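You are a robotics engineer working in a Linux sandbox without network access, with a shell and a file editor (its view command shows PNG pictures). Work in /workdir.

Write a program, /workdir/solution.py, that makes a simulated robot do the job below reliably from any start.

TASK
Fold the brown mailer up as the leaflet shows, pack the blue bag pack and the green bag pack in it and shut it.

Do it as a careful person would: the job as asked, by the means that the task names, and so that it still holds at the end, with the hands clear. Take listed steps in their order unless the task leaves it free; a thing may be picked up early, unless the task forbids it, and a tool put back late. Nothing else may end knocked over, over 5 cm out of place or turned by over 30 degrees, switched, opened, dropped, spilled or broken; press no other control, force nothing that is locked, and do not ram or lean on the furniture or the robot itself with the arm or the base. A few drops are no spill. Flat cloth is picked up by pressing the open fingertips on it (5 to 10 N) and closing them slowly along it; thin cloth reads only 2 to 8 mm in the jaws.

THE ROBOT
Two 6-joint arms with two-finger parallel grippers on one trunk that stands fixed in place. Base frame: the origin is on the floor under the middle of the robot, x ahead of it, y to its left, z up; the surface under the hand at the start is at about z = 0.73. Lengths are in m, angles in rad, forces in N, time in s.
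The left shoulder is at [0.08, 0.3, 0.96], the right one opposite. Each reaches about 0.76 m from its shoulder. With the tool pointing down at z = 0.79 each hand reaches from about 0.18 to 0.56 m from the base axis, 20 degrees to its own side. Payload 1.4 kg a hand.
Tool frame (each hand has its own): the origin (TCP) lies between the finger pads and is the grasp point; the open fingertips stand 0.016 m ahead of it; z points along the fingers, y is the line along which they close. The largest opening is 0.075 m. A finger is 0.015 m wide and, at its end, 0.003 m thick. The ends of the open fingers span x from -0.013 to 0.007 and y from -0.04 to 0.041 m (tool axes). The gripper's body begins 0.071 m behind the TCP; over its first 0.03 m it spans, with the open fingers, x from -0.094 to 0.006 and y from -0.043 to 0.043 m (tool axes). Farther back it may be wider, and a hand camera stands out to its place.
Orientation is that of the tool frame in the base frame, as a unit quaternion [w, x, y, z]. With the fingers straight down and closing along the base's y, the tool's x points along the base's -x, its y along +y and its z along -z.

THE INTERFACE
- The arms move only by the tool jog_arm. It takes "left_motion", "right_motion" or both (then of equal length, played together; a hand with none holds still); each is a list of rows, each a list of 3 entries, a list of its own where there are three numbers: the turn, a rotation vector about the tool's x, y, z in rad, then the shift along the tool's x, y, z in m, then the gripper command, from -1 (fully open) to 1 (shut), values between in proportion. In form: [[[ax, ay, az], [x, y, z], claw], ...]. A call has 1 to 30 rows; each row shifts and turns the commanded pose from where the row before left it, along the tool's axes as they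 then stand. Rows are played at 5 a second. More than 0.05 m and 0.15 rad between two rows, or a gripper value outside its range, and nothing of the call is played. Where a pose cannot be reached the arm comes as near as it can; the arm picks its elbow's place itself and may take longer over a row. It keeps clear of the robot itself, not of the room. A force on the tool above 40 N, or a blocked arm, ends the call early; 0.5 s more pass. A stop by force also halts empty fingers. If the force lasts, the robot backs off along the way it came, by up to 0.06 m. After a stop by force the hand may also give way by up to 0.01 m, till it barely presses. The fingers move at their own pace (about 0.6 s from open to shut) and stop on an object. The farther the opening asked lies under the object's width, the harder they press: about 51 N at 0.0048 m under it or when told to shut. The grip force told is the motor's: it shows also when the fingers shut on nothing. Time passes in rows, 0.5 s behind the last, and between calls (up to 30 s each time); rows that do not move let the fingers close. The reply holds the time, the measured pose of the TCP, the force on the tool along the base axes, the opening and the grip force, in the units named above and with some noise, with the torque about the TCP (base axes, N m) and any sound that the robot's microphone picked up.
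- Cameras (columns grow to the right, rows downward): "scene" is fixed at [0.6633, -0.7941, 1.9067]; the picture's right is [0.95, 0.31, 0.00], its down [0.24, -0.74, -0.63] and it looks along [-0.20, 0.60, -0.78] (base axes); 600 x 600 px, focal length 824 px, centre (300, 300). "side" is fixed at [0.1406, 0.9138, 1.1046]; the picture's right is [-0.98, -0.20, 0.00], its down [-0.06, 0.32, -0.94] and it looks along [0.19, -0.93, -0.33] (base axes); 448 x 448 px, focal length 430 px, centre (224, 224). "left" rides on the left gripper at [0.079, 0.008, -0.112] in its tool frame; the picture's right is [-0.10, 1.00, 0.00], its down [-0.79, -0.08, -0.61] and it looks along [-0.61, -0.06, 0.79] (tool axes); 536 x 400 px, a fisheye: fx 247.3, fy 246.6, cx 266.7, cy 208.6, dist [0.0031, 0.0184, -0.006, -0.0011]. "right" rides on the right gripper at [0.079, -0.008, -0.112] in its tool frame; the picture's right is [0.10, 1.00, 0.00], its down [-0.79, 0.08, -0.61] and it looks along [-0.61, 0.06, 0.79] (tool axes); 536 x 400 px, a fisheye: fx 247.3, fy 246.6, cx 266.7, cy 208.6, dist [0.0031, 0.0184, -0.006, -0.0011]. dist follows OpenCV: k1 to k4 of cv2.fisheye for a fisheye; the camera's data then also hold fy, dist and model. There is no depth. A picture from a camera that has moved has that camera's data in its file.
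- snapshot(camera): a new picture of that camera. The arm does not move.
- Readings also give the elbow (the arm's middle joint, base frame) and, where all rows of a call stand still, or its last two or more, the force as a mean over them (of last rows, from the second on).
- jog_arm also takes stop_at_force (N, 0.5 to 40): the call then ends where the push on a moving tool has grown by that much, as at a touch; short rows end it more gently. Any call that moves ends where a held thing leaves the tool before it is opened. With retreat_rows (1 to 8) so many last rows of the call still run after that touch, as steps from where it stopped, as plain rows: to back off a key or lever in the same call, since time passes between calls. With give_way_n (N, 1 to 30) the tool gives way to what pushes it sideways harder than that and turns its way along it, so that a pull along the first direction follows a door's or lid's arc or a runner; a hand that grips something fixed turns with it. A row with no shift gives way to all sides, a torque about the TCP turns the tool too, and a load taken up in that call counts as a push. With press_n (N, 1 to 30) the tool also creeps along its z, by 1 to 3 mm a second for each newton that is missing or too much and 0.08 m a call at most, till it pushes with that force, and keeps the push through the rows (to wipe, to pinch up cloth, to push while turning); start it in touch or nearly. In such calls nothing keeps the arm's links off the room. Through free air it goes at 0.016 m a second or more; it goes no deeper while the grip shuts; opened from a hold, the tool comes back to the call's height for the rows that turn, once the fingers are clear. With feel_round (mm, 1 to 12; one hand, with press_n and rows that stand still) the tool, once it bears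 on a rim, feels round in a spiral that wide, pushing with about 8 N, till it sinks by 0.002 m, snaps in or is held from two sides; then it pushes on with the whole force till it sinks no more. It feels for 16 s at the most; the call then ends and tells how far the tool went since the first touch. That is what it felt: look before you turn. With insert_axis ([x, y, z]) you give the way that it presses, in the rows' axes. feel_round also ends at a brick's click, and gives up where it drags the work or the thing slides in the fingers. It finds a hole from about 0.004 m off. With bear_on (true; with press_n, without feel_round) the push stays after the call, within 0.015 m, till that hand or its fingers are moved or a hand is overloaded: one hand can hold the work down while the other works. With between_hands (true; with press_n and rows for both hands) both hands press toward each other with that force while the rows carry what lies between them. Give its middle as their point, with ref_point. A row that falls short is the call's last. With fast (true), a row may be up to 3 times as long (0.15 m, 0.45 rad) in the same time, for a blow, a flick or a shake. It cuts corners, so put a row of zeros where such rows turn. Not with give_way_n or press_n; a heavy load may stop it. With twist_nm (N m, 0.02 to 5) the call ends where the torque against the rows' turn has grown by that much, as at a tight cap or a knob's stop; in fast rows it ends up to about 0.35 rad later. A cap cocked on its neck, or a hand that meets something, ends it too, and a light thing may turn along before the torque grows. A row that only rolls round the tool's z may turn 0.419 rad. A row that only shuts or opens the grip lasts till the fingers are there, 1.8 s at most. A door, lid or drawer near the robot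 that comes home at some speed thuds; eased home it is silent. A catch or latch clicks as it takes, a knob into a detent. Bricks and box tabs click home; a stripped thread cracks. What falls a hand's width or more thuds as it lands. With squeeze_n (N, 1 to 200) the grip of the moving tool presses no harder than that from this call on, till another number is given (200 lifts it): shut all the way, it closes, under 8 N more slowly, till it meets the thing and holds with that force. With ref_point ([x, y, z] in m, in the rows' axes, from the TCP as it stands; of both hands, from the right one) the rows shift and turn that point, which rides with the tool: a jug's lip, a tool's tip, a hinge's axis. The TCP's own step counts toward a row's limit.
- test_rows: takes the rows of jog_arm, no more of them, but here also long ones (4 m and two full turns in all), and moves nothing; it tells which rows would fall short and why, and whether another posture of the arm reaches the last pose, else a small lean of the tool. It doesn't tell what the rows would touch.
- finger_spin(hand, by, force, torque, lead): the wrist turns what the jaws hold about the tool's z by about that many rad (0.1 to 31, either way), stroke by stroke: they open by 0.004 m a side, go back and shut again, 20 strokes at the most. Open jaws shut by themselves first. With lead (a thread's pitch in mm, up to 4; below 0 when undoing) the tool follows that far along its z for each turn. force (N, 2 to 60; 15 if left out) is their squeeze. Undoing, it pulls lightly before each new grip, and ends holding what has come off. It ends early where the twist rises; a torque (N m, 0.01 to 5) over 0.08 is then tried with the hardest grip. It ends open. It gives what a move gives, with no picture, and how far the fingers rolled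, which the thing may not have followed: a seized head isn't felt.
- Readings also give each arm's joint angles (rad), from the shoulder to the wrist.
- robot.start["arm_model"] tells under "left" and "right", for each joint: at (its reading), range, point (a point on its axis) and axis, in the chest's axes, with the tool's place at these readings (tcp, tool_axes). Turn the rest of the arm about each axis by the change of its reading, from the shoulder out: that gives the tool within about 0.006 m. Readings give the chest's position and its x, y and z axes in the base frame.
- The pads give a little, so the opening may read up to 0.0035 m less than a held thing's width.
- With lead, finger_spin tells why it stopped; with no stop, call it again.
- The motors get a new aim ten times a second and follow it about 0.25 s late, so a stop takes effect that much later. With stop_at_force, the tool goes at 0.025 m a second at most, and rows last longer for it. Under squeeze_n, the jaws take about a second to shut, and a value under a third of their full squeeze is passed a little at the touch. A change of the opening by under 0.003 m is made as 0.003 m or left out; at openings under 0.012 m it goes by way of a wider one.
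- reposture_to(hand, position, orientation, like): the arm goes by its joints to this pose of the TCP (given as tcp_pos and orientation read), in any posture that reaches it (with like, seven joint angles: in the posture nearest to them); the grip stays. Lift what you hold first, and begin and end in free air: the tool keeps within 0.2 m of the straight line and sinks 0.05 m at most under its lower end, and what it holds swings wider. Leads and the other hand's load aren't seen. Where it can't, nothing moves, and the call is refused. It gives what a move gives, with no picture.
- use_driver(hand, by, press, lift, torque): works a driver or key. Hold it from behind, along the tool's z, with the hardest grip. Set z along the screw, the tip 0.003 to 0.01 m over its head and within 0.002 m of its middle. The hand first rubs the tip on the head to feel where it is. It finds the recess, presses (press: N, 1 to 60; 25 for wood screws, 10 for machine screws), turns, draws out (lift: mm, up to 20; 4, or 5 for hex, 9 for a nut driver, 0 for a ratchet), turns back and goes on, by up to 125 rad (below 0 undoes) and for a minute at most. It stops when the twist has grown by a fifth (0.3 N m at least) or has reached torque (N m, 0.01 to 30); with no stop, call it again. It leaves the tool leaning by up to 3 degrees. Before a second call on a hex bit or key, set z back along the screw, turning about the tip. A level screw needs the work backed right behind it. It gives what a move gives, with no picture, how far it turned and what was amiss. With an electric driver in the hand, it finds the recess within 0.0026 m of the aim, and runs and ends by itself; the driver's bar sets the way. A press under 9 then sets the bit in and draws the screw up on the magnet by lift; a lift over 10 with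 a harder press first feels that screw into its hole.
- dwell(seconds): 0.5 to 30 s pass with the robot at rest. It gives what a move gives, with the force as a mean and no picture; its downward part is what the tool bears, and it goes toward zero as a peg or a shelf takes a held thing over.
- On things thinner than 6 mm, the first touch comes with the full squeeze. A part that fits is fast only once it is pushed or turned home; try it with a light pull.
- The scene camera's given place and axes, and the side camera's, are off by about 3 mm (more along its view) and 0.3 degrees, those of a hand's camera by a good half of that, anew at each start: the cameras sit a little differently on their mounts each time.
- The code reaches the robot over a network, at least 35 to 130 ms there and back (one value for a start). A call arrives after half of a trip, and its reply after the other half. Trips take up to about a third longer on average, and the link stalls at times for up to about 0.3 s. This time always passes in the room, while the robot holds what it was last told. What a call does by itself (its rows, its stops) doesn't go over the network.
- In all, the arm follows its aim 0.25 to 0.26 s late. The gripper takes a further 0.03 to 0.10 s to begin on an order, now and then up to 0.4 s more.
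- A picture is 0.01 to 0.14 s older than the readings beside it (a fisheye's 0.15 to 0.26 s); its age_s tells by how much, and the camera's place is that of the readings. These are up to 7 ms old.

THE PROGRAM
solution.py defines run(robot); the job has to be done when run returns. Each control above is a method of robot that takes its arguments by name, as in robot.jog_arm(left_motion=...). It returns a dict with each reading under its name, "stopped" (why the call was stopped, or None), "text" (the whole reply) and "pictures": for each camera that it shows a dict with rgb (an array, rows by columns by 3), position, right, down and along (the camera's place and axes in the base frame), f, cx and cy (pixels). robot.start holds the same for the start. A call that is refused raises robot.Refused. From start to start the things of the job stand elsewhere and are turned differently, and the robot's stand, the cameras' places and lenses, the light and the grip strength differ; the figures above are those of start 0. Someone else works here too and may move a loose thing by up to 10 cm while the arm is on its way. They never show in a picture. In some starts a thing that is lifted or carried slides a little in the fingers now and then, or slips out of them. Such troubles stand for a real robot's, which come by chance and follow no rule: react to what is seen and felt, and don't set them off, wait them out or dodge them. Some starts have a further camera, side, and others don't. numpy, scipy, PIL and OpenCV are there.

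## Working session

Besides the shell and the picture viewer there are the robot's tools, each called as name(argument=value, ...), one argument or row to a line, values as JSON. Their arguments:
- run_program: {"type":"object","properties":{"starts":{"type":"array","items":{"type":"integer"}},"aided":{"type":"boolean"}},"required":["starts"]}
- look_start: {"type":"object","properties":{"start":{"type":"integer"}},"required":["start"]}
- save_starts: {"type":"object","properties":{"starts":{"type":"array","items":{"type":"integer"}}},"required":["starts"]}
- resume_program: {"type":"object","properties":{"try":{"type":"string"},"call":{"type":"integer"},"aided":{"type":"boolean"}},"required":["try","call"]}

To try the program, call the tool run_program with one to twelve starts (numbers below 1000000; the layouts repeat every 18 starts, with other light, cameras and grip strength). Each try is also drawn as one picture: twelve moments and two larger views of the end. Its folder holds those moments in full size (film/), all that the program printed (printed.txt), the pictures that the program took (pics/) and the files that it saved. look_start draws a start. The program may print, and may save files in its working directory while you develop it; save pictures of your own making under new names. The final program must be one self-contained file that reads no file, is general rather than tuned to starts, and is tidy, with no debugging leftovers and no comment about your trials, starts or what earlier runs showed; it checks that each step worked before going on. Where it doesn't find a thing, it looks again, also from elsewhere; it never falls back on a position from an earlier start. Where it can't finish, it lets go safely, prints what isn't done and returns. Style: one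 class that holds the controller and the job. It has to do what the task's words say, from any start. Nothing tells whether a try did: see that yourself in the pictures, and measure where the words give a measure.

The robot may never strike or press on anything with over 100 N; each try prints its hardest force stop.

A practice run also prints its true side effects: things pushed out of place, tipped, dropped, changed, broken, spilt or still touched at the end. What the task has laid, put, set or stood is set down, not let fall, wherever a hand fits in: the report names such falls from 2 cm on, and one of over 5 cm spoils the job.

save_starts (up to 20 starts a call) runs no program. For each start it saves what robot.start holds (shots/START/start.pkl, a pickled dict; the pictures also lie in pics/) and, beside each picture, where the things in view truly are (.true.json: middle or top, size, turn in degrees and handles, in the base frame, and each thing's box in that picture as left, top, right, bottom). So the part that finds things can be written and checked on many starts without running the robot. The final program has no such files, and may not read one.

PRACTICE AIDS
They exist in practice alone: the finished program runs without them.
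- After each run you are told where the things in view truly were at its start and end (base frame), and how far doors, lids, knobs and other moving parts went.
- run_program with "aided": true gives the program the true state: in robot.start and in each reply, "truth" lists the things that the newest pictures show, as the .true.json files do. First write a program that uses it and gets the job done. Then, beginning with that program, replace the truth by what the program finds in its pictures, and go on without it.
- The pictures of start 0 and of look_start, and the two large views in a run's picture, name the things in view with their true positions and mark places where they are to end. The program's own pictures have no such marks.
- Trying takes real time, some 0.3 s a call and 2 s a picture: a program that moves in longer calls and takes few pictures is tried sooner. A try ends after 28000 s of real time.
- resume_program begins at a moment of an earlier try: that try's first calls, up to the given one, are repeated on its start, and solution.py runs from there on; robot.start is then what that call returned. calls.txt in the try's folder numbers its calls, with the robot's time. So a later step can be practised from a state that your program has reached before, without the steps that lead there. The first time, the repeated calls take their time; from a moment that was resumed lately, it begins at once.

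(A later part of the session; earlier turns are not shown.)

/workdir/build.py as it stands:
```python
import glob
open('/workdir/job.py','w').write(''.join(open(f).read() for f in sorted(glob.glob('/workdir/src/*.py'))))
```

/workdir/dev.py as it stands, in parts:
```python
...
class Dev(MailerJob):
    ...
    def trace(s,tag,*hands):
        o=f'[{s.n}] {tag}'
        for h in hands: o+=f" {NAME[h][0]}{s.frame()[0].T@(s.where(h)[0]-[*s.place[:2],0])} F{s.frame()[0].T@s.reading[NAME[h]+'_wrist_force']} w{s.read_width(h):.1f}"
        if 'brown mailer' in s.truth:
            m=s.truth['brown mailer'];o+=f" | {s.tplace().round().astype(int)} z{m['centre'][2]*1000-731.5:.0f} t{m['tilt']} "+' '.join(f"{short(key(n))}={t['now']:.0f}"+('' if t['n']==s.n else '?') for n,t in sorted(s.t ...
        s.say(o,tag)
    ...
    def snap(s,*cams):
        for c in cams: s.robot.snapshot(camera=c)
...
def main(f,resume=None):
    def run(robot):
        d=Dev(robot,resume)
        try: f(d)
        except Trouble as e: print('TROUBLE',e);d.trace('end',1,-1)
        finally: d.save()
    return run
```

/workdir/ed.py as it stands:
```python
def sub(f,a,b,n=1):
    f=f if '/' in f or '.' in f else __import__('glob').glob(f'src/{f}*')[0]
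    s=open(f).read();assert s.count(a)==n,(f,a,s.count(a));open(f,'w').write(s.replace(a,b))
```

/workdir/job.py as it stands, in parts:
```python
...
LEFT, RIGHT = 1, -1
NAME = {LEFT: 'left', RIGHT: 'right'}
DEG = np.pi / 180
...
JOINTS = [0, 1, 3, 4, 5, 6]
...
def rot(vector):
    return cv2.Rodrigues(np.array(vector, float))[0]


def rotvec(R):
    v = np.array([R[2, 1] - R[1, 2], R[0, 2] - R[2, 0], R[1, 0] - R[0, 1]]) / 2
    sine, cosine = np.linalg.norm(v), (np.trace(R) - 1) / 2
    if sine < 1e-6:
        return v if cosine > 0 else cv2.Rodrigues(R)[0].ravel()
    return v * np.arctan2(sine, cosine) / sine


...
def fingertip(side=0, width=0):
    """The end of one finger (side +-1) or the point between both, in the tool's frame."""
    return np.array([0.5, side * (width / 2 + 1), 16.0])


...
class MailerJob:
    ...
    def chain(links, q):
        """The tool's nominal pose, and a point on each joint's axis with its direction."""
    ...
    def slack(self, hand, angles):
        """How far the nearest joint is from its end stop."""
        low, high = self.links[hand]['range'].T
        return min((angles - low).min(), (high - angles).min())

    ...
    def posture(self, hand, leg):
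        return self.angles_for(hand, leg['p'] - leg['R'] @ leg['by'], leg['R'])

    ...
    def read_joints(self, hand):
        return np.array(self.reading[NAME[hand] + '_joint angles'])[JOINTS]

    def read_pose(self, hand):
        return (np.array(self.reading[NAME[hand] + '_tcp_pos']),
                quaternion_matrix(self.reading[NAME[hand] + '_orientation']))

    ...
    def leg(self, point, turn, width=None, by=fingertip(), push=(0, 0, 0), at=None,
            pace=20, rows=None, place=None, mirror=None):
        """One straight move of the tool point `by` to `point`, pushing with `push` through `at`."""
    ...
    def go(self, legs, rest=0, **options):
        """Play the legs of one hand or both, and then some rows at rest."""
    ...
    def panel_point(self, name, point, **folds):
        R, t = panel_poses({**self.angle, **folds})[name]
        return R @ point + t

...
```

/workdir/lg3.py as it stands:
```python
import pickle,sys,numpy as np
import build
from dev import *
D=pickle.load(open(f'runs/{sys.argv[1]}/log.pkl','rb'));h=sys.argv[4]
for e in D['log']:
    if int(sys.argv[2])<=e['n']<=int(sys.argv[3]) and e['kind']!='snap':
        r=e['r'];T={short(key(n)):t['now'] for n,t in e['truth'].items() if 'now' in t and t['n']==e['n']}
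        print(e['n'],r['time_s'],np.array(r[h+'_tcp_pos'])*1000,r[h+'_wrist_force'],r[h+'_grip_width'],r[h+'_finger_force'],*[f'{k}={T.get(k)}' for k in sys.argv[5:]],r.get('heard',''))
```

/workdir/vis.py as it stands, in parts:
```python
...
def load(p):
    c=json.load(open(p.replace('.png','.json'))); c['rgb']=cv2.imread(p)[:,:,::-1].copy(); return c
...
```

```bash
cd /workdir && cat > t24.py <<'E'
import pickle,sys,re,glob,numpy as np
import build
from dev import *
np.set_printoptions(precision=1,suppress=True,linewidth=220,formatter={'float':lambda x:f'{x:5.1f}'})
r='runs/'+sys.argv[1];h=int(sys.argv[2])
L=open(r+'/full.txt').read();D={e['n']:e for e in pickle.load(open(r+'/log.pkl','rb'))['log']}
for m in re.finditer(r'\[(\d+)\] camera',L):
    e=D[int(m[1])]
    if e['c']!=NAME[h]: continue
    q=np.array(e['r'][NAME[h]+'_joint angles'])[JOINTS];st=e['st']
    j=MailerJob.__new__(MailerJob);j.__dict__.update(st);j.reading=e['r']
    p,R=j.read_pose(h);pc,Rc=st['command'][h]
    print(m[1],'q',q*10,'hd',st['heading'][h],'lag',(st['target'][h]-q)/DEG,'F',np.array(e['r'][NAME[h]+'_mean force']),'T',np.array(e['r'][NAME[h]+'_ft_torque'])*10,'dp',(pc-p)*1000,'dr',rotvec(Rc@R.T)/DEG)
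E
python3 t24.py 070_start47 -1; python3 t24.py 067_start43 -1
```

```text
14 q [  4.8   8.9  10.6  10.1  15.1  -0.1] hd [  1.0   1.0  -1.0  -1.0   1.0   1.0] lag [  1.0   0.9  -0.5  -0.9   4.0   1.3] F [ -7.2  -3.0  -0.6] T [  0.1   0.4   0.7] dp [  4.9  -0.4  -5.0] dr [ -0.4  -0.8  -0.8]
16 q [  3.8   7.6  14.4  14.5  11.7 -13.4] hd [ -1.0  -1.0   1.0   1.0  -1.0  -1.0] lag [ -0.0  -4.6   4.4  -3.3  -0.2   0.7] F [  4.9   2.3  -1.1] T [ -0.2  -0.6   0.0] dp [ -3.3  -1.0   7.7] dr [  1.0   0.1  -0.3]
19 q [  5.4   7.7  14.0  12.4  18.7  10.4] hd [  1.0   1.0  -1.0  -1.0   1.0   1.0] lag [  0.9   2.3  -4.9   3.6   2.2   1.7] F [ -1.3  -1.4  -1.3] T [  0.3   1.1   0.0] dp [  7.9   3.7   4.8] dr [  0.3  -2.2   0.1]
21 q [ -4.9   3.3  17.3  13.1  11.4  -6.0] hd [ -1.0  -1.0   1.0  -1.0  -1.0  -1.0] lag [  1.1  -2.8   2.1  -1.3   1.3   1.4] F [  4.0  -2.1   0.5] T [ -0.7   0.0  -0.2] dp [ -4.0   4.7   3.5] dr [  1.0  -0.4   0.1]
40 q [  5.0   8.5  11.3   9.7  15.1  -0.5] hd [  1.0   1.0  -1.0  -1.0   1.0   1.0] lag [  0.9   0.9  -0.7  -0.5   3.8   1.3] F [ -5.8  -2.5  -0.3] T [  0.0   0.6   0.2] dp [  5.2  -1.0  -4.3] dr [ -0.2  -0.4  -0.8]
42 q [  3.6   7.7  13.5  13.5  11.3 -11.2] hd [ -1.0  -1.0   1.0   1.0  -1.0  -1.0] lag [  0.2  -4.9   5.0  -3.7   0.4   1.0] F [  5.5   2.2  -0.5] T [ -0.6  -0.9  -0.3] dp [ -4.0  -0.5   8.6] dr [  1.1  -0.1   0.0]
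44 q [  5.3   7.8  13.7  12.7  18.7  10.4] hd [  1.0   1.0  -1.0   1.0   1.0   1.0] lag [  0.9   1.9  -3.3   3.7   2.0   1.6] F [  4.3   2.2   0.1] T [  0.4   0.8   0.4] dp [  0.2   0.2   3.1] dr [ -0.2  -1.1   0.2]
46 q [  3.0   5.1  18.8   2.2  13.0  11.5] hd [ -1.0  -1.0   1.0  -1.0  -1.0   1.0] lag [  0.3  -0.6  -2.4   4.3   0.5   0.0] F [  4.5   1.9  -1.1] T [ -0.9   0.4   0.0] dp [ -0.6   1.1   9.4] dr [  1.4  -0.9  -0.1]
48 q [  5.9   4.6  19.1   1.3  18.9   4.4] hd [  1.0  -1.0   1.0  -1.0   1.0  -1.0] lag [  1.4  -0.4  -1.1   1.8   4.2   0.8] F [  4.3   2.6  -0.8] T [  0.1   0.9   0.0] dp [ -0.2  -0.5   7.5] dr [  0.1  -1.4   0.1]
50 q [  5.7   3.7  22.5  -3.0  15.6 -10.4] hd [ -1.0  -1.0   1.0  -1.0  -1.0  -1.0] lag [  0.6  -0.9   3.0  -6.1   1.6  -0.2] F [  3.3   2.9  -1.5] T [ -0.7   0.2  -0.7] dp [  0.4   1.2   7.2] dr [  0.7  -1.1   0.7]
52 q [  3.6   8.8  11.0  12.3  10.4 -17.0] hd [ -1.0   1.0  -1.0   1.0  -1.0  -1.0] lag [ -0.4  -2.7   5.8  -5.8  -1.3   0.9] F [ -7.0  -1.6  -0.2] T [ -0.7  -0.6  -0.2] dp [ -0.0   0.5  -2.9] dr [  0.7   0.8   0.1]
54 q [ -5.0   3.0  17.7  13.2  11.5  -5.8] hd [ -1.0  -1.0   1.0   1.0   1.0   1.0] lag [  0.8  -2.9   1.9  -1.1   3.0   2.2] F [  3.7  -2.1   0.5] T [  0.4  -0.8   0.5] dp [ -7.0  -0.5   3.1] dr [ -0.6   0.8  -0.6]
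12 q [  5.5   8.4  11.4   9.8  15.6  -0.3] hd [  1.0   1.0  -1.0  -1.0   1.0   1.0] lag [ -0.1   0.9  -0.4  -1.1   0.8   1.3] F [ -5.5  -3.0  -0.4] T [  0.2   0.5   0.6] dp [  5.4   1.0  -4.8] dr [  0.1  -0.8  -0.8]
14 q [  4.2   7.8  13.3  13.9  12.1  -9.9] hd [ -1.0  -1.0   1.0   1.0  -1.0  -1.0] lag [ -0.4  -1.7   0.9   0.3  -0.7  -0.0] F [  4.6   2.6  -0.8] T [ -0.6  -0.9  -0.2] dp [ -2.2  -1.3   8.3] dr [  1.2   0.1   0.1]
16 q [  5.8   6.5  15.7  12.7  19.3  11.5] hd [  1.0  -1.0   1.0  -1.0   1.0   1.0] lag [  0.4  -1.5   0.6  -0.2   0.7   1.5] F [  4.2   2.4  -0.7] T [  0.2   0.9   0.7] dp [  0.5   1.0   4.8] dr [  0.2  -1.7  -0.0]
18 q [ -4.7   3.9  16.5  13.9  11.9  -4.3] hd [ -1.0  -1.0   1.0   1.0  -1.0  -1.0] lag [ -0.3  -0.7   0.3   0.7  -0.3  -0.1] F [  3.0  -1.6   0.3] T [ -0.9   0.1  -0.5] dp [ -3.2   1.4   3.7] dr [  0.9  -0.2   0.3]
78 q [  6.3  10.2   8.2  11.9  15.6   0.3] hd [  1.0   1.0  -1.0  -1.0   1.0   1.0] lag [ -0.3   0.9  -0.8  -0.4   0.9   1.3] F [ -5.5  -3.6  -0.3] T [ -0.1   0.6   0.4] dp [  4.8  -0.7  -4.3] dr [ -0.2  -0.5  -0.9]
80 q [  5.0   7.0  14.6  13.4  11.9 -10.3] hd [ -1.0  -1.0   1.0   1.0  -1.0  -1.0] lag [ -0.3  -1.6   1.0   0.2  -0.4   0.0] F [  4.4   2.6  -0.8] T [ -0.7  -0.8  -0.5] dp [ -2.2  -1.8   7.2] dr [  0.9   0.0   0.1]
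82 q [  6.6   6.8  14.9  13.0  19.2  11.3] hd [  1.0  -1.0   1.0  -1.0   1.0   1.0] lag [  0.5  -0.6  -0.3   0.3   0.8   1.4] F [  1.7   0.4  -1.0] T [  0.2   0.8   0.2] dp [  1.4   2.3   4.4] dr [  0.1  -1.3   0.1]
84 q [  4.3   6.2  16.9   4.2  13.3  12.2] hd [ -1.0  -1.0   1.0  -1.0  -1.0   1.0] lag [ -0.3  -1.5   0.7  -0.2  -0.5   1.3] F [  4.8   2.5  -0.7] T [ -0.7   0.6   0.0] dp [  0.7   0.2   9.8] dr [  1.4  -0.8  -0.7]
86 q [  7.0   5.6  17.5   2.7  19.1   5.2] hd [  1.0  -1.0   1.0  -1.0   1.0  -1.0] lag [  0.5  -1.5   0.8  -0.5   0.8  -0.1] F [  4.1   3.2  -0.8] T [  0.4   0.6  -0.1] dp [ -0.4   1.2   9.3] dr [  0.2  -1.5   0.8]
88 q [  6.7   4.6  21.2  -2.2  15.5  -9.7] hd [ -1.0  -1.0   1.0  -1.0  -1.0  -1.0] lag [ -0.4  -1.6   1.1  -1.5  -0.4  -0.1] F [  2.7   3.2  -1.7] T [ -0.7   0.6  -0.4] dp [  2.2  -0.4  10.0] dr [  1.1  -1.4   0.6]
90 q [  4.8   8.4  11.9  12.5  10.4 -16.1] hd [ -1.0   1.0  -1.0   1.0  -1.0  -1.0] lag [ -0.2   0.9  -0.6   0.2  -0.8   0.0] F [ -6.5  -2.2  -0.5] T [ -0.5  -0.6  -0.6] dp [  0.2   0.1  -3.8] dr [  0.4   0.9   0.4]
92 q [ -4.8   3.8  16.6  13.9  11.9  -4.3] hd [ -1.0  -1.0   1.0   1.0   1.0   1.0] lag [ -0.3  -1.2   0.6   0.6   1.1   1.1] F [  3.9  -1.7   0.1] T [  0.0  -0.6   0.6] dp [ -6.0  -1.0   4.4] dr [ -0.5   0.7  -0.5]
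```

```bash
cd /workdir && cat > t25.py <<'E'
import pickle,sys,re,glob,numpy as np
import build
from dev import *
np.set_printoptions(precision=1,suppress=True,linewidth=220,formatter={'float':lambda x:f'{x:5.1f}'})
for run in sys.argv[1:]:
  for r in sorted(glob.glob(f'runs/{run}*')):
    try: D=pickle.load(open(r+'/log.pkl','rb'))['log']
    except Exception: continue
    o=r[5:]
    for h in (1,-1):
        E=[]
        for e in D:
            if e['kind']=='snap': continue
            j=MailerJob.__new__(MailerJob);j.__dict__.update(e['st']);j.reading=e['r']
            p,R=j.read_pose(h);pc,Rc=j.chain(j.links[h],j.read_joints(h))[:2]
            E.append(np.r_[(pc-p)*1000,rotvec(Rc@R.T)/DEG,e['r'][NAME[h]+'_joint angles'][2]/DEG])
        E=np.array(E);o+=f' {NAME[h][0]} rms{np.sqrt((E**2).mean(0))} max {np.abs(E[:,:3]).max():.1f}'
    print(o)
E
python3 t25.py 070 067
```

```text
070_start29 l rms[  0.3   0.2   0.3   1.0   0.6   0.5   0.0] max 0.6 r rms[  0.2   0.3   0.2   0.6   0.3   0.4   0.0] max 0.5
070_start47 l rms[  0.2   0.3   0.3   1.5   0.8   0.5   0.0] max 0.8 r rms[  0.2   0.3   0.2   2.7   1.3   0.5   0.0] max 0.5
067_start36 l rms[  0.3   0.3   0.3   0.3   0.4   0.4   0.0] max 0.9 r rms[  0.3   0.2   0.3   0.1   0.1   0.2   0.0] max 0.9
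067_start37 l rms[  0.3   0.3   0.3   0.2   0.1   0.1   0.0] max 1.1 r rms[  0.3   0.3   0.3   0.2   0.3   0.3   0.0] max 0.9
067_start38 l rms[  0.3   0.3   0.2   0.5   1.4   1.6   0.0] max 0.8 r rms[  0.3   0.2   0.3   0.5   0.2   0.4   0.0] max 0.8
067_start39 l rms[  0.3   0.3   0.3   0.4   0.4   0.8   0.0] max 0.8 r rms[  0.3   0.2   0.3   0.1   0.1   0.2   0.0] max 0.9
067_start40 l rms[  0.3   0.3   0.3   0.4   0.4   0.6   0.0] max 0.9 r rms[  0.3   0.3   0.3   0.3   0.7   1.0   0.0] max 0.9
067_start41 l rms[  0.3   0.3   0.3   0.4   0.8   0.7   0.0] max 0.9 r rms[  0.3   0.3   0.3   0.1   0.1   0.2   0.0] max 0.9
067_start42 l rms[  0.3   0.3   0.3   0.6   0.5   0.5   0.0] max 0.9 r rms[  0.3   0.3   0.3   0.4   0.3   0.3   0.0] max 0.9
067_start43 l rms[  0.3   0.2   0.2   0.2   0.2   0.2   0.0] max 0.9 r rms[  0.3   0.3   0.3   0.3   0.3   0.6   0.0] max 0.9
067_start44 l rms[  0.3   0.2   0.3   0.8   0.6   0.7   0.0] max 1.0 r rms[  0.3   0.3   0.3   0.1   0.1   0.1   0.0] max 0.9
067_start45 l rms[  0.3   0.3   0.3   0.2   0.1   0.1   0.0] max 0.9 r rms[  0.3   0.3   0.3   0.5   0.3   0.4   0.0] max 0.9
067_start46 l rms[  0.3   0.3   0.3   0.1   0.2   0.3   0.0] max 0.8 r rms[  0.3   0.3   0.3   0.1   0.1   0.1   0.0] max 1.0
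067_start47 l rms[  0.2   0.2   0.2   1.6   0.5   0.4   0.0] max 0.7 r rms[  0.3   0.2   0.3   2.7   1.3   0.4   0.0] max 0.8
```

```bash
cd /workdir && python3 - <<'E'
from ed import sub
sub('0',"self.clicks, self.packs, self.adrift = 0, {}, set(NAME)","self.clicks, self.packs, self.adrift = 0, {}, set()")
sub('1',"""        axes = np.array(model['axis'])[JOINTS]
""","""        axes = np.array(model['axis'])[JOINTS]
        u, _, v = np.linalg.svd(np.array(model['tool_axes']).T)
""")
sub('1',"tool=rot(rotvec(np.array(model['tool_axes']).T)))","tool=u @ v)")
E
python3 build.py
ls shots | head -30; python3 - <<'E'
import pickle,glob,numpy as np
import sys; sys.path.insert(0,'/workdir')
from job import *
np.set_printoptions(precision=4,suppress=True,linewidth=200)
class R: pass
for f in sorted(glob.glob('/workdir/shots/*/start.pkl'))[:18]:
    r=R();r.start=pickle.load(open(f,'rb'));j=MailerJob(r)
    o=[]
    for h in (1,-1):
        p,Rr=j.read_pose(h);pc,Rc=j.chain(j.links[h],j.read_joints(h))[:2];o+=[np.round((pc-p)*1000,1),np.round(rotvec(Rc@Rr.T)/DEG,2)]
    print(f[15:18],*o)
print(r.start['arm_model']['left'])
E
```

```text
0
1
10
11
12
13
14
15
16
17
2
3
4
5
6
7
8
9
0/s [-0.1  0.1  0.2] [ 0.01  0.03 -0.06] [-0.   0.4 -0.3] [ 0.12 -0.04 -0.06]
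1/s [ 0.6 -0.5 -0.2] [-0.1  -0.02 -0.  ] [ 0.4  0.4 -0.1] [ 0.13  0.04 -0.06]
10/ [-0.1  0.2  0.1] [ 0.09  0.02 -0.05] [-0.2 -0.1  0. ] [-0.04 -0.01  0.06]
11/ [-0.4  0.3  0.1] [-0.05 -0.01  0.06] [0.3 0.5 0.4] [ 0.12 -0.13  0.06]
12/ [0.2 0.2 0.3] [0.04 0.01 0.01] [ 0.2 -0.3 -0.1] [-0.08  0.    0.05]
13/ [-0.1 -0.   0.1] [-0.    0.02 -0.  ] [-0.3 -0.1 -0.3] [-0.01  0.09  0.05]
14/ [-0.1 -0.1  0. ] [-0.04  0.08  0.07] [-0.2 -0.2 -0. ] [-0.01  0.01 -0.06]
15/ [ 0.   0.6 -0.2] [0.02 0.01 0.06] [ 0.7 -0.1 -0. ] [ 0.01 -0.12  0.06]
16/ [-0.7  0.1 -0.4] [-0.13  0.16  0.17] [0.3 0.2 0.1] [-0.01 -0.05  0.06]
17/ [0.  0.6 0.1] [-0.03 -0.03  0.12] [ 0.5 -0.   0.1] [-0.09 -0.09 -0.  ]
2/s [-0.1  0.  -0.1] [ 0.02  0.09 -0.01] [0.  0.  0.2] [ 0.01  0.   -0.05]
3/s [ 0.2  0.1 -0. ] [-0.05 -0.03 -0.  ] [-0.3  0.2 -0.2] [ 0.11 -0.03  0.01]
4/s [-0.1  0.  -0.1] [-0.02  0.04  0.05] [-0.1 -0.   0.4] [-0.08 -0.05  0.05]
5/s [-0.1 -0.   0.3] [-0.08  0.01 -0.  ] [ 0.   0.  -0.1] [-0.07  0.05 -0.06]
6/s [-0.1  0.2 -0.2] [0.01 0.01 0.05] [0.  0.1 0.5] [-0.03 -0.04 -0.06]
7/s [ 0.2 -0.1 -0.1] [-0.03 -0.05 -0.06] [0.  0.1 0.1] [-0.   -0.02 -0.01]
8/s [-0.2 -0.4 -0.4] [-0.13  0.01 -0.06] [-0.2 -0.2 -0.2] [-0.13  0.05 -0.  ]
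9/s [0.2 0.2 0.2] [ 0.05 -0.03  0.06] [-0.2  0.1  0.1] [ 0.04  0.02 -0.05]
{'at': [0.59324, 0.3721, 0.0, 1.53153, 1.2322, 1.56818, 0.58695], 'range': [[-2.58309, 3.01942], [-1.53589, 2.05949], [0.0, 0.0], [0.03491, 3.05433], [-1.53589, 1.53589], [0.03491, 3.10669], [-2.05949, 2.05949]], 'point': [[0.06, 0.3, -0.0409], [0.0766, 0.2888, 0.0], [0.0766, 0.2888, 0.0], [0.1562, 0.2351, 0.2459], [0.3644, 0.0947, 0.2226], [0.3975, 0.0724, 0.1488], [0.3649, 0.0943, 0.1133]], 'axis': [[0.0, 0.0, -1.0], [0.5591, 0.8291, 0.0], [0.0, 0.0, 0.0], [0.5591, 0.8291, 0.0], [0.5591, 0.8291, 0.0], [0.8291, -0.559, 0.0057], [-0.0033, 0.0053, 1.0]], 'slides': [False, False, False, False, False, False, False], 'tcp': [0.3213, 0.0939, -0.0179], 'tool_axes': [[-1.0, 0.0063, -0.0033], [0.0063, 1.0, -0.0053], [0.0033, -0.0053, -1.0]]}
```

```bash
cd /workdir && cat > wx.py <<'E'
import sys; sys.path.insert(0,'/workdir')
from dev import *
def wing(d,hand,lead,R,push,steps=True):
    self=d
    def finger(y, ahead, width, force=(0, 0), turn=None, **more):
        point = self.panel_point('lid', (165, y, ahead))
        return self.leg(point, (turn or heel, 0, 43), width, fingertip(1, width), push=(*force, 0), **more)
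    def comfort(turn):
        corners = (190, -25, 65), (122, -25, 65), (110, 28, 65), (45, 5, 0), (170, 40, 65)
        return min(0.1, *(self.slack(hand, self.posture(hand, finger(*corner, turn=turn))) for corner in corners))
    def sweep(angle, force=0, clear=3, radius=R, **more):
        c, s = np.cos(angle * DEG), np.sin(angle * DEG)
        ahead = radius * s - clear * c + np.interp(angle,(0,30,60,100),(0,lead,lead,0))*(force>0)
        width = np.clip(ahead + np.interp(angle, (100, 135), (25, 6)), 14, 70) if angle > 90 else 65
        return finger(82 + radius * c + clear * s, ahead, width, (-force * c, -force * s), **more)
    self.mirror=hand
    d.HIDE='ear|inner|outer|top|front|back'
    heel = max((88, 90, 86, 92, 84, 95, 81, 98), key=comfort)
    self.go({hand: [dict(finger(190, -25, 65), swing=True), finger(122, -25, 65)]})
    self.go({hand: [sweep(0, pace=12), sweep(15, 1.5, pace=12)]})
    for a in (30,45,60,75,90,105,120):
        self.go({hand: sweep(a, np.interp(a, (60, 120, 150), (push, 2.5, 0)), pace=12)})
        self.snap('scene')
        self.trace(f'a{a}',hand)
E
cat > solution.py <<'E'
import sys; sys.path.insert(0,'/workdir')
from wx import *
def f(d): wing(d,LEFT,10,40,3)
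run=main(f,('067_start40',359))
E
```

```text
(no output)
```

resume_program(
  try="067_start40",
  call=359,
  aided=true,
)

```text
start 40: the program ran to its end; ended at 1000 s after 16 calls; force stops 0; side effects: order box front is still touched; picture: runs/071_start40/film.png
truly, at the start (base frame, m): brown mailer middle [0.333, -0.014, 0.731], turned -70.0 degrees; blue bag pack middle [0.328, 0.343, 0.738], turned 163.0 degrees; brown mailer inside top [0.337, -0.013, 0.733], turned -70.0 degrees; green bag pack middle [0.518, -0.204, 0.738], turned 70.0 degrees; brown mailer left back ear middle [0.37, 0.121, 0.731], turned to 0.0 degrees (shut 90.0, open 0.0); brown mailer left lid wing middle [0.453, 0.141, 0.731], turned to 0.0 degrees (shut 90.0, open 0.0); brown mailer left wall top middle [0.279, 0.132, 0.731], turned to 0.0 degrees (shut 90.0, open 0.0); brown mailer left outer wall middle [0.29, 0.101, 0.731], turned to -0.0 degrees (shut 90.0, open 0.0); brown mailer left inner wall middle [0.268, 0.162, 0.731], turned to 0.0 degrees (shut 90.0, open 0.0); brown mailer back wall middle [0.411, 0.015, 0.731], turned to -0.0 degrees (shut 90.0, open 0.0); brown mailer lid middle [0.488, 0.044, 0.731], turned to -0.0 degrees (shut 90.0, open 0.0); brown mailer left front ear middle [0.216, 0.064, 0.731], turned to -0.0 degrees (shut 90.0, open 0.0); brown mailer tuck flap middle [0.561, 0.071, 0.731], turned to -0.0 degrees (shut 90.0, open 0.0); brown mailer front wall middle [0.255, -0.043, 0.731], turned to 0.0 degrees (shut 90.0, open 0.0); brown mailer right back ear middle [0.449, -0.092, 0.731], turned to 0.0 degrees (shut 90.0, open 0.0); brown mailer right lid wing middle [0.525, -0.053, 0.731], turned to 0.0 degrees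 (shut 90.0, open 0.0)
truly, at the end (base frame, m): brown mailer middle [0.42, -0.004, 0.731], turned -92.0 degrees; blue bag pack middle [0.415, -0.005, 0.741], turned 88.0 degrees; brown mailer inside top [0.424, -0.005, 0.733], turned -92.0 degrees; green bag pack middle [0.417, -0.008, 0.758], turned 88.0 degrees; brown mailer left lid wing middle [0.463, 0.094, 0.843], turned to 33.4 degrees (shut 90.0, open 0.0); brown mailer right front ear middle [0.388, -0.094, 0.759], turned to 89.5 degrees (shut 90.0, open 0.0); brown mailer right wall top middle [0.418, -0.095, 0.791], turned to 80.7 degrees (shut 90.0, open 0.0); brown mailer right inner wall middle [0.418, -0.091, 0.763], turned to 98.5 degrees (shut 90.0, open 0.0); brown mailer front wall middle [0.367, -0.003, 0.761], turned to 90.9 degrees (shut 90.0, open 0.0); brown mailer right outer wall middle [0.418, -0.098, 0.761], turned to 89.6 degrees (shut 90.0, open 0.0); brown mailer lid middle [0.472, -0.006, 0.843], turned to 0.9 degrees (shut 90.0, open 0.0); brown mailer left wall top middle [0.423, 0.086, 0.791], turned to 80.5 degrees (shut 90.0, open 0.0); brown mailer right back ear middle [0.447, -0.095, 0.759], turned to 89.5 degrees (shut 90.0, open 0.0); brown mailer tuck flap middle [0.469, -0.006, 0.921], turned to 0.0 degrees (shut 90.0, open 0.0); brown mailer left back ear middle [0.453, 0.085, 0.759], turned to 89.5 degrees (shut 90.0, open 0.0); brown mailer left inner wall middle [0.423, 0.082, 0.763], turned to 98.7 degrees (shut 90.0, open 0.0)
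truly, parts that move: brown mailer left back ear turns from 90 (shut) to 0 (open) degrees: 0 at the start, -24.7 to 155.3 on the way, 89.5 at the end; brown mailer left lid wing turns from 90 (shut) to 0 (open) degrees: 0 at the start, -4.9 to 57.6 on the way, 33.4 at the end; brown mailer left wall top turns from 90 (shut) to 0 (open) degrees: 0 at the start, 0 to 97.3 on the way, 80.5 at the end; brown mailer left outer wall turns from 90 (shut) to 0 (open) degrees: -0 at the start, -0 to 90.5 on the way, 89.6 at the end; brown mailer left inner wall turns from 90 (shut) to 0 (open) degrees: 0 at the start, 0 to 111.1 on the way, 98.7 at the end; brown mailer back wall turns from 90 (shut) to 0 (open) degrees: -0 at the start, -0 to 148.1 on the way, 89.7 at the end; brown mailer lid turns from 90 (shut) to 0 (open) degrees: -0 at the start, -1.2 to 6.5 on the way, 0.9 at the end; brown mailer left front ear turns from 90 (shut) to 0 (open) degrees: -0 at the start, -18.7 to 144.6 on the way, 89.5 at the end
```

```bash
cd /workdir; cat runs/071_start40/printed.txt | cut -c1-200
```

```text
(no output)
```

```bash
cd /workdir && ls runs/071_start40; cat runs/071_start40/full.txt | cut -c1-200
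```

```text
calls.txt
film
film.png
full.txt
log.pkl
pics
printed.txt
solution.py
[363] a30 l[ 59.9 115.5 109. ] F[ 6.5  1.4 -3.4] w64.4 | [421  -5  -2] z0 t1 Lw=38
[365] a45 l[ 47.3 109.6 110.9] F[ 6.5  3.2 -1.2] w64.4 | [420  -4  -2] z0 t1 Lw=58 lid=6
[367] a60 l[ 36.1  99.9 111.1] F[ 4.8  1.2 -0.7] w64.6 | [420  -4  -2] z-0 t0 Lw=39
[369] a75 l[ 35.9  87.4 113.9] F[ 5.5 -0.2 -1.2] w64.6 | [420  -4  -2] z-0 t0 Lw=34
[371] a90 l[ 42.5  77.4 116.8] F[-4.7  0.3  1. ] w64.6 | [420  -4  -2] z-0 t0 Lw=34
[373] a105 l[ 48.3  66.6 117.9] F[-5.4  0.4  1. ] w61.6 | [420  -4  -2] z-0 t0 Lw=34
[375] a120 l[ 48.6  57.9 117.9] F[ 5.8 -0.2 -0.9] w50.6 | [420  -4  -2] z-0 t0 Lw=33
```

```bash
cd /workdir && python3 - <<'E'
from ed import sub
sub('wx.py',"def wing(d,hand,lead,R,push,steps=True):","def wing(d,hand,lead,R,push,angles=(30,45,60,75,90,105,120)):")
sub('wx.py',"for a in (30,45,60,75,90,105,120):","for a in angles:")
sub('wx.py',"self.snap('scene')","self.trace(f'a{a}',hand);self.snap('scene',NAME[-hand])")
E
cat > solution.py <<'E'
import sys; sys.path.insert(0,'/workdir')
from wx import *
def f(d): wing(d,LEFT,0,40,3,(24,32,38,45,52,60,75))
run=main(f,('067_start40',359))
E
grep -E "^(359|36[0-4]) " runs/067_start40/calls.txt
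```

```text
359 986.8 s snapshot
360 992.4 s jog_arm
361 994.1 s jog_arm
362 995.5 s jog_arm
363 999.3 s jog_arm
364 999.3 s snapshot
```

resume_program(
  try="067_start40",
  call=359,
  aided=true,
)

```text
start 40: the program ran to its end; ended at 1000 s after 23 calls; force stops 0; side effects: order box front is still touched; order box left dust is still touched; picture: runs/072_start40/film.png
truly, at the start (base frame, m): brown mailer middle [0.333, -0.014, 0.731], turned -70.0 degrees; blue bag pack middle [0.328, 0.343, 0.738], turned 163.0 degrees; brown mailer inside top [0.337, -0.013, 0.733], turned -70.0 degrees; green bag pack middle [0.518, -0.204, 0.738], turned 70.0 degrees; brown mailer left back ear middle [0.37, 0.121, 0.731], turned to 0.0 degrees (shut 90.0, open 0.0); brown mailer left lid wing middle [0.453, 0.141, 0.731], turned to 0.0 degrees (shut 90.0, open 0.0); brown mailer left wall top middle [0.279, 0.132, 0.731], turned to 0.0 degrees (shut 90.0, open 0.0); brown mailer left outer wall middle [0.29, 0.101, 0.731], turned to -0.0 degrees (shut 90.0, open 0.0); brown mailer left inner wall middle [0.268, 0.162, 0.731], turned to 0.0 degrees (shut 90.0, open 0.0); brown mailer back wall middle [0.411, 0.015, 0.731], turned to -0.0 degrees (shut 90.0, open 0.0); brown mailer lid middle [0.488, 0.044, 0.731], turned to -0.0 degrees (shut 90.0, open 0.0); brown mailer left front ear middle [0.216, 0.064, 0.731], turned to -0.0 degrees (shut 90.0, open 0.0); brown mailer tuck flap middle [0.561, 0.071, 0.731], turned to -0.0 degrees (shut 90.0, open 0.0); brown mailer front wall middle [0.255, -0.043, 0.731], turned to 0.0 degrees (shut 90.0, open 0.0); brown mailer right back ear middle [0.449, -0.092, 0.731], turned to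 0.0 degrees (shut 90.0, open 0.0); brown mailer right lid wing middle [0.525, -0.053, 0.731], turned to 0.0 degrees (shut 90.0, open 0.0)
truly, at the end (base frame, m): brown mailer middle [0.421, -0.005, 0.731], turned -92.0 degrees; blue bag pack middle [0.416, -0.005, 0.741], turned 88.0 degrees; brown mailer inside top [0.425, -0.005, 0.733], turned -92.0 degrees; green bag pack middle [0.418, -0.009, 0.758], turned 88.0 degrees; brown mailer left lid wing middle [0.452, 0.077, 0.842], turned to 86.4 degrees (shut 90.0, open 0.0); brown mailer right wall top middle [0.418, -0.095, 0.791], turned to 80.7 degrees (shut 90.0, open 0.0); brown mailer right inner wall middle [0.418, -0.091, 0.763], turned to 98.5 degrees (shut 90.0, open 0.0); brown mailer front wall middle [0.367, -0.003, 0.761], turned to 90.8 degrees (shut 90.0, open 0.0); brown mailer right outer wall middle [0.418, -0.098, 0.761], turned to 89.6 degrees (shut 90.0, open 0.0); brown mailer left wall top middle [0.424, 0.085, 0.791], turned to 80.5 degrees (shut 90.0, open 0.0); brown mailer left inner wall middle [0.424, 0.082, 0.763], turned to 98.7 degrees (shut 90.0, open 0.0); brown mailer left outer wall middle [0.424, 0.089, 0.761], turned to 89.6 degrees (shut 90.0, open 0.0); brown mailer lid middle [0.471, -0.007, 0.843], turned to 2.0 degrees (shut 90.0, open 0.0); brown mailer tuck flap middle [0.466, -0.007, 0.921], turned to 0.0 degrees (shut 90.0, open 0.0); brown mailer back wall middle [0.474, -0.007, 0.761], turned to 91.3 degrees (shut 90.0, open 0.0); brown mailer right lid wing middle [0.466, -0.11, 0.843], turned to 1.1 degrees (shut 90.0, open 0.0)
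truly, parts that move: brown mailer left back ear turns from 90 (shut) to 0 (open) degrees: 0 at the start, 0 to 89.5 on the way, 89.5 at the end; brown mailer left lid wing turns from 90 (shut) to 0 (open) degrees: 0 at the start, -1.1 to 86.4 on the way, 86.4 at the end; brown mailer left wall top turns from 90 (shut) to 0 (open) degrees: 0 at the start, 0 to 80.5 on the way, 80.5 at the end; brown mailer left outer wall turns from 90 (shut) to 0 (open) degrees: -0 at the start, -0 to 89.6 on the way, 89.6 at the end; brown mailer left inner wall turns from 90 (shut) to 0 (open) degrees: 0 at the start, 0 to 98.7 on the way, 98.7 at the end; brown mailer back wall turns from 90 (shut) to 0 (open) degrees: -0 at the start, -0 to 91.3 on the way, 91.3 at the end; brown mailer lid turns from 90 (shut) to 0 (open) degrees: -0 at the start, -0.9 to 7.7 on the way, 2 at the end; brown mailer left front ear turns from 90 (shut) to 0 (open) degrees: -0 at the start, -0 to -0 on the way, -0 at the end
```

```bash
cd /workdir && cat runs/072_start40/full.txt | cut -c1-200; ls runs/072_start40/pics | head -40
```

```text
[362] a24 l[ 74.3 119.5 108.9] F[ 7.4  2.  -2.1] w64.4 | [421  -5  -2] z0 t1 Lw=19 lid=8
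[364] a24 l[ 74.3 119.5 108.9] F[ 7.4  2.  -2.1] w64.4 | [421  -5  -2] z0 t1 Lw=19 lid=8
[365] a32 l[ 67.  116.8 108.9] F[ 7.9  3.7 -2.3] w64.4 | [421  -5  -2] z0 t1 Lw=29 lid=8
[367] a32 l[ 67.  116.8 108.9] F[ 7.9  3.7 -2.3] w64.4 | [421  -5  -2] z0 t1 Lw=29 lid=8
[368] a38 l[ 64.1 114.9 108.9] F[ 7.6  3.4 -2.3] w64.4 | [421  -5  -2] z0 t1 Lw=35 lid=8
[370] a38 l[ 64.1 114.9 108.9] F[ 7.6  3.4 -2.3] w64.4 | [421  -5  -2] z0 t1 Lw=36 lid=7
[371] a45 l[ 58.9 111.1 108.5] F[ 8.2  3.3 -2.4] w64.4 | [421  -5  -2] z0 t1 Lw=46 lid=6
[373] a45 l[ 58.9 111.1 108.5] F[ 8.2  3.3 -2.4] w64.4 | [421  -5  -2] z0 t1 Lw=47 lid=6
[374] a52 l[ 56.1 107.5 110.4] F[ 5.8  3.5 -2.6] w64.4 | [421  -5  -2] z0 t1 Lw=54 lid=6
[376] a52 l[ 56.1 107.5 110.4] F[ 5.8  3.5 -2.6] w64.4 | [421  -5  -2] z0 t1 Lw=54 lid=6
[377] a60 l[ 51.9 101.2 112.4] F[ 7.3  3.  -1.2] w64.4 | [421  -5  -2] z0 t1 Lw=66 lid=5
[379] a60 l[ 51.9 101.2 112.4] F[ 7.3  3.  -1.2] w64.4 | [421  -5  -2] z0 t1 Lw=66 lid=5
[380] a75 l[ 46.2  91.7 111.8] F[ 5.2  1.5 -1.9] w64.4 | [421  -5  -2] z0 t0 Lw=84 lid=2
[382] a75 l[ 46.2  91.7 111.8] F[ 5.2  1.5 -1.9] w64.4 | [421  -5  -2] z0 t0 Lw=86 lid=2
410_left.json
410_left.png
414_scene.json
414_scene.png
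415_right.json
415_right.png
417_scene.json
417_scene.png
418_right.json
418_right.png
420_scene.json
420_scene.png
421_right.json
421_right.png
423_scene.json
423_scene.png
424_right.json
424_right.png
426_scene.json
426_scene.png
427_right.json
427_right.png
429_scene.json
429_scene.png
430_right.json
430_right.png
432_scene.json
432_scene.png
433_right.json
433_right.png
```

```bash
cd /workdir && python3 - <<'E'
from ed import sub
sub('wx.py',"    for a in angles:","""    self.trace('a15',hand);self.snap('scene',NAME[-hand]);self.trace('a15',hand)
    if 32 not in angles:
        self.go({hand: sweep(32, 3, rows=3)},rest=1);self.trace('ins',hand);self.snap('scene',NAME[-hand],NAME[hand]);self.trace('ins',hand)
    for a in angles:""")
E
cat > solution.py <<'E'
import sys; sys.path.insert(0,'/workdir')
from wx import *
def f(d): wing(d,LEFT,0,40,3,(45,60,75))
run=main(f,('067_start40',359))
E
python3 lg3.py 067_start40 360 364 left Lw lid back
```

```text
360 992.4 [541.3 112.1 855.1] [8.1, -0.2, -1.7] 0.0646 0.0 Lw=-1.1 lid=-0.9 back=89.7 
361 994.1 [510.8 112.9 854.4] [8.5, 1.5, -1.9] 0.0644 0.0 Lw=6.5 lid=None back=90.7 
362 995.5 [499.8 111.2 855. ] [8.3, 1.9, -0.6] 0.0644 0.1 Lw=12.1 lid=None back=None 
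363 999.3 [481.7  42.5 856.6] [6.9, -0.3, -1.4] 0.0 37.9 Lw=8.9 lid=6.7 back=91.3 
```

resume_program(
  try="067_start40",
  call=359,
  aided=true,
)

```text
start 40: the program ran to its end; ended at 998 s after 17 calls; force stops 0; side effects: order box front is still touched; order box left dust is still touched; picture: runs/073_start40/film.png
truly, at the start (base frame, m): brown mailer middle [0.333, -0.014, 0.731], turned -70.0 degrees; blue bag pack middle [0.328, 0.343, 0.738], turned 163.0 degrees; brown mailer inside top [0.337, -0.013, 0.733], turned -70.0 degrees; green bag pack middle [0.518, -0.204, 0.738], turned 70.0 degrees; brown mailer left back ear middle [0.37, 0.121, 0.731], turned to 0.0 degrees (shut 90.0, open 0.0); brown mailer left lid wing middle [0.453, 0.141, 0.731], turned to 0.0 degrees (shut 90.0, open 0.0); brown mailer left wall top middle [0.279, 0.132, 0.731], turned to 0.0 degrees (shut 90.0, open 0.0); brown mailer left outer wall middle [0.29, 0.101, 0.731], turned to -0.0 degrees (shut 90.0, open 0.0); brown mailer left inner wall middle [0.268, 0.162, 0.731], turned to 0.0 degrees (shut 90.0, open 0.0); brown mailer back wall middle [0.411, 0.015, 0.731], turned to -0.0 degrees (shut 90.0, open 0.0); brown mailer lid middle [0.488, 0.044, 0.731], turned to -0.0 degrees (shut 90.0, open 0.0); brown mailer left front ear middle [0.216, 0.064, 0.731], turned to -0.0 degrees (shut 90.0, open 0.0); brown mailer tuck flap middle [0.561, 0.071, 0.731], turned to -0.0 degrees (shut 90.0, open 0.0); brown mailer front wall middle [0.255, -0.043, 0.731], turned to 0.0 degrees (shut 90.0, open 0.0); brown mailer right back ear middle [0.449, -0.092, 0.731], turned to 0.0 degrees (shut 90.0, open 0.0); brown mailer right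 lid wing middle [0.525, -0.053, 0.731], turned to 0.0 degrees (shut 90.0, open 0.0)
truly, at the end (base frame, m): brown mailer middle [0.421, -0.005, 0.731], turned -92.0 degrees; blue bag pack middle [0.416, -0.005, 0.741], turned 88.0 degrees; brown mailer inside top [0.425, -0.005, 0.733], turned -92.0 degrees; green bag pack middle [0.418, -0.009, 0.758], turned 87.0 degrees; brown mailer left lid wing middle [0.453, 0.078, 0.842], turned to 85.6 degrees (shut 90.0, open 0.0); brown mailer right wall top middle [0.418, -0.095, 0.791], turned to 80.7 degrees (shut 90.0, open 0.0); brown mailer right inner wall middle [0.418, -0.091, 0.763], turned to 98.5 degrees (shut 90.0, open 0.0); brown mailer front wall middle [0.368, -0.003, 0.761], turned to 90.8 degrees (shut 90.0, open 0.0); brown mailer right outer wall middle [0.418, -0.098, 0.761], turned to 89.6 degrees (shut 90.0, open 0.0); brown mailer left wall top middle [0.425, 0.085, 0.791], turned to 80.5 degrees (shut 90.0, open 0.0); brown mailer left inner wall middle [0.425, 0.081, 0.763], turned to 98.7 degrees (shut 90.0, open 0.0); brown mailer left outer wall middle [0.425, 0.088, 0.761], turned to 89.6 degrees (shut 90.0, open 0.0); brown mailer lid middle [0.471, -0.007, 0.843], turned to 2.1 degrees (shut 90.0, open 0.0); brown mailer tuck flap middle [0.466, -0.007, 0.921], turned to 0.0 degrees (shut 90.0, open 0.0); brown mailer back wall middle [0.475, -0.007, 0.761], turned to 91.3 degrees (shut 90.0, open 0.0); brown mailer right lid wing middle [0.466, -0.11, 0.843], turned to 1.1 degrees (shut 90.0, open 0.0)
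truly, parts that move: brown mailer left back ear turns from 90 (shut) to 0 (open) degrees: 0 at the start, 0 to 89.5 on the way, 89.5 at the end; brown mailer left lid wing turns from 90 (shut) to 0 (open) degrees: 0 at the start, -1.1 to 85.6 on the way, 85.6 at the end; brown mailer left wall top turns from 90 (shut) to 0 (open) degrees: 0 at the start, 0 to 80.5 on the way, 80.5 at the end; brown mailer left outer wall turns from 90 (shut) to 0 (open) degrees: -0 at the start, -0 to 89.6 on the way, 89.6 at the end; brown mailer left inner wall turns from 90 (shut) to 0 (open) degrees: 0 at the start, 0 to 98.7 on the way, 98.7 at the end; brown mailer back wall turns from 90 (shut) to 0 (open) degrees: -0 at the start, -0 to 91.3 on the way, 91.3 at the end; brown mailer lid turns from 90 (shut) to 0 (open) degrees: -0 at the start, -0.9 to 7.6 on the way, 2.1 at the end; brown mailer left front ear turns from 90 (shut) to 0 (open) degrees: -0 at the start, -0 to -0 on the way, -0 at the end
```

```bash
cd /workdir && cat runs/073_start40/full.txt | cut -c1-200; python3 lg3.py 073_start40 360 368 left Lw lid back
```

```text
[361] a15 l[ 81.5 120.1 109.6] F[ 8.4  1.1 -1.7] w64.4 | [422  -5  -3] z0 t1 Lw=12 lid=6
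[363] a15 l[ 81.5 120.1 109.6] F[ 8.4  1.1 -1.7] w64.4 | [422  -5  -3] z0 t1 Lw=12 lid=6
[364] ins l[ 66.9 116.2 108. ] F[ 8.2  3.3 -2.1] w64.4 | [421  -5  -2] z0 t1 Lw=31 lid=8
[367] ins l[ 66.9 116.2 108. ] F[ 8.2  3.3 -2.1] w64.4 | [421  -5  -2] z0 t1 Lw=31 lid=8
[368] a45 l[ 59.  110.4 107.7] F[ 7.1  1.5 -2.8] w64.4 | [421  -5  -2] z0 t1 Lw=47 lid=6
[370] a45 l[ 59.  110.4 107.7] F[ 7.1  1.5 -2.8] w64.4 | [421  -5  -2] z0 t1 Lw=48 lid=6
[371] a60 l[ 50.6 102.4 111.4] F[ 5.2  3.4 -1.3] w64.4 | [421  -5  -2] z0 t1 Lw=66 lid=6
[373] a60 l[ 50.6 102.4 111.4] F[ 5.2  3.4 -1.3] w64.4 | [421  -5  -2] z0 t1 Lw=67 lid=5
[374] a75 l[ 45.7  92.  111.8] F[ 5.8  0.8 -1.5] w64.4 | [421  -5  -2] z0 t0 Lw=84 lid=2
[376] a75 l[ 45.7  92.  111.8] F[ 5.8  0.8 -1.5] w64.4 | [421  -5  -2] z-0 t0 Lw=86 lid=2
360 992.3 [528.3 120.6 855.5] [7.7, 0.8, -2.1] 0.0646 0.0 Lw=-1.1 lid=-0.9 back=89.7 
361 993.9 [499. 121. 855.] [8.4, 1.1, -1.7] 0.0644 0.1 Lw=12.1 lid=6.1 back=91.3 
364 995.3 [484.1 117.5 852.8] [8.2, 3.3, -2.1] 0.0644 0.0 Lw=31.1 lid=7.6 back=91.3 
368 996.3 [477.4 111.7 852.9] [7.1, 1.5, -2.8] 0.0644 0.0 Lw=47.0 lid=6.3 back=91.3 
```

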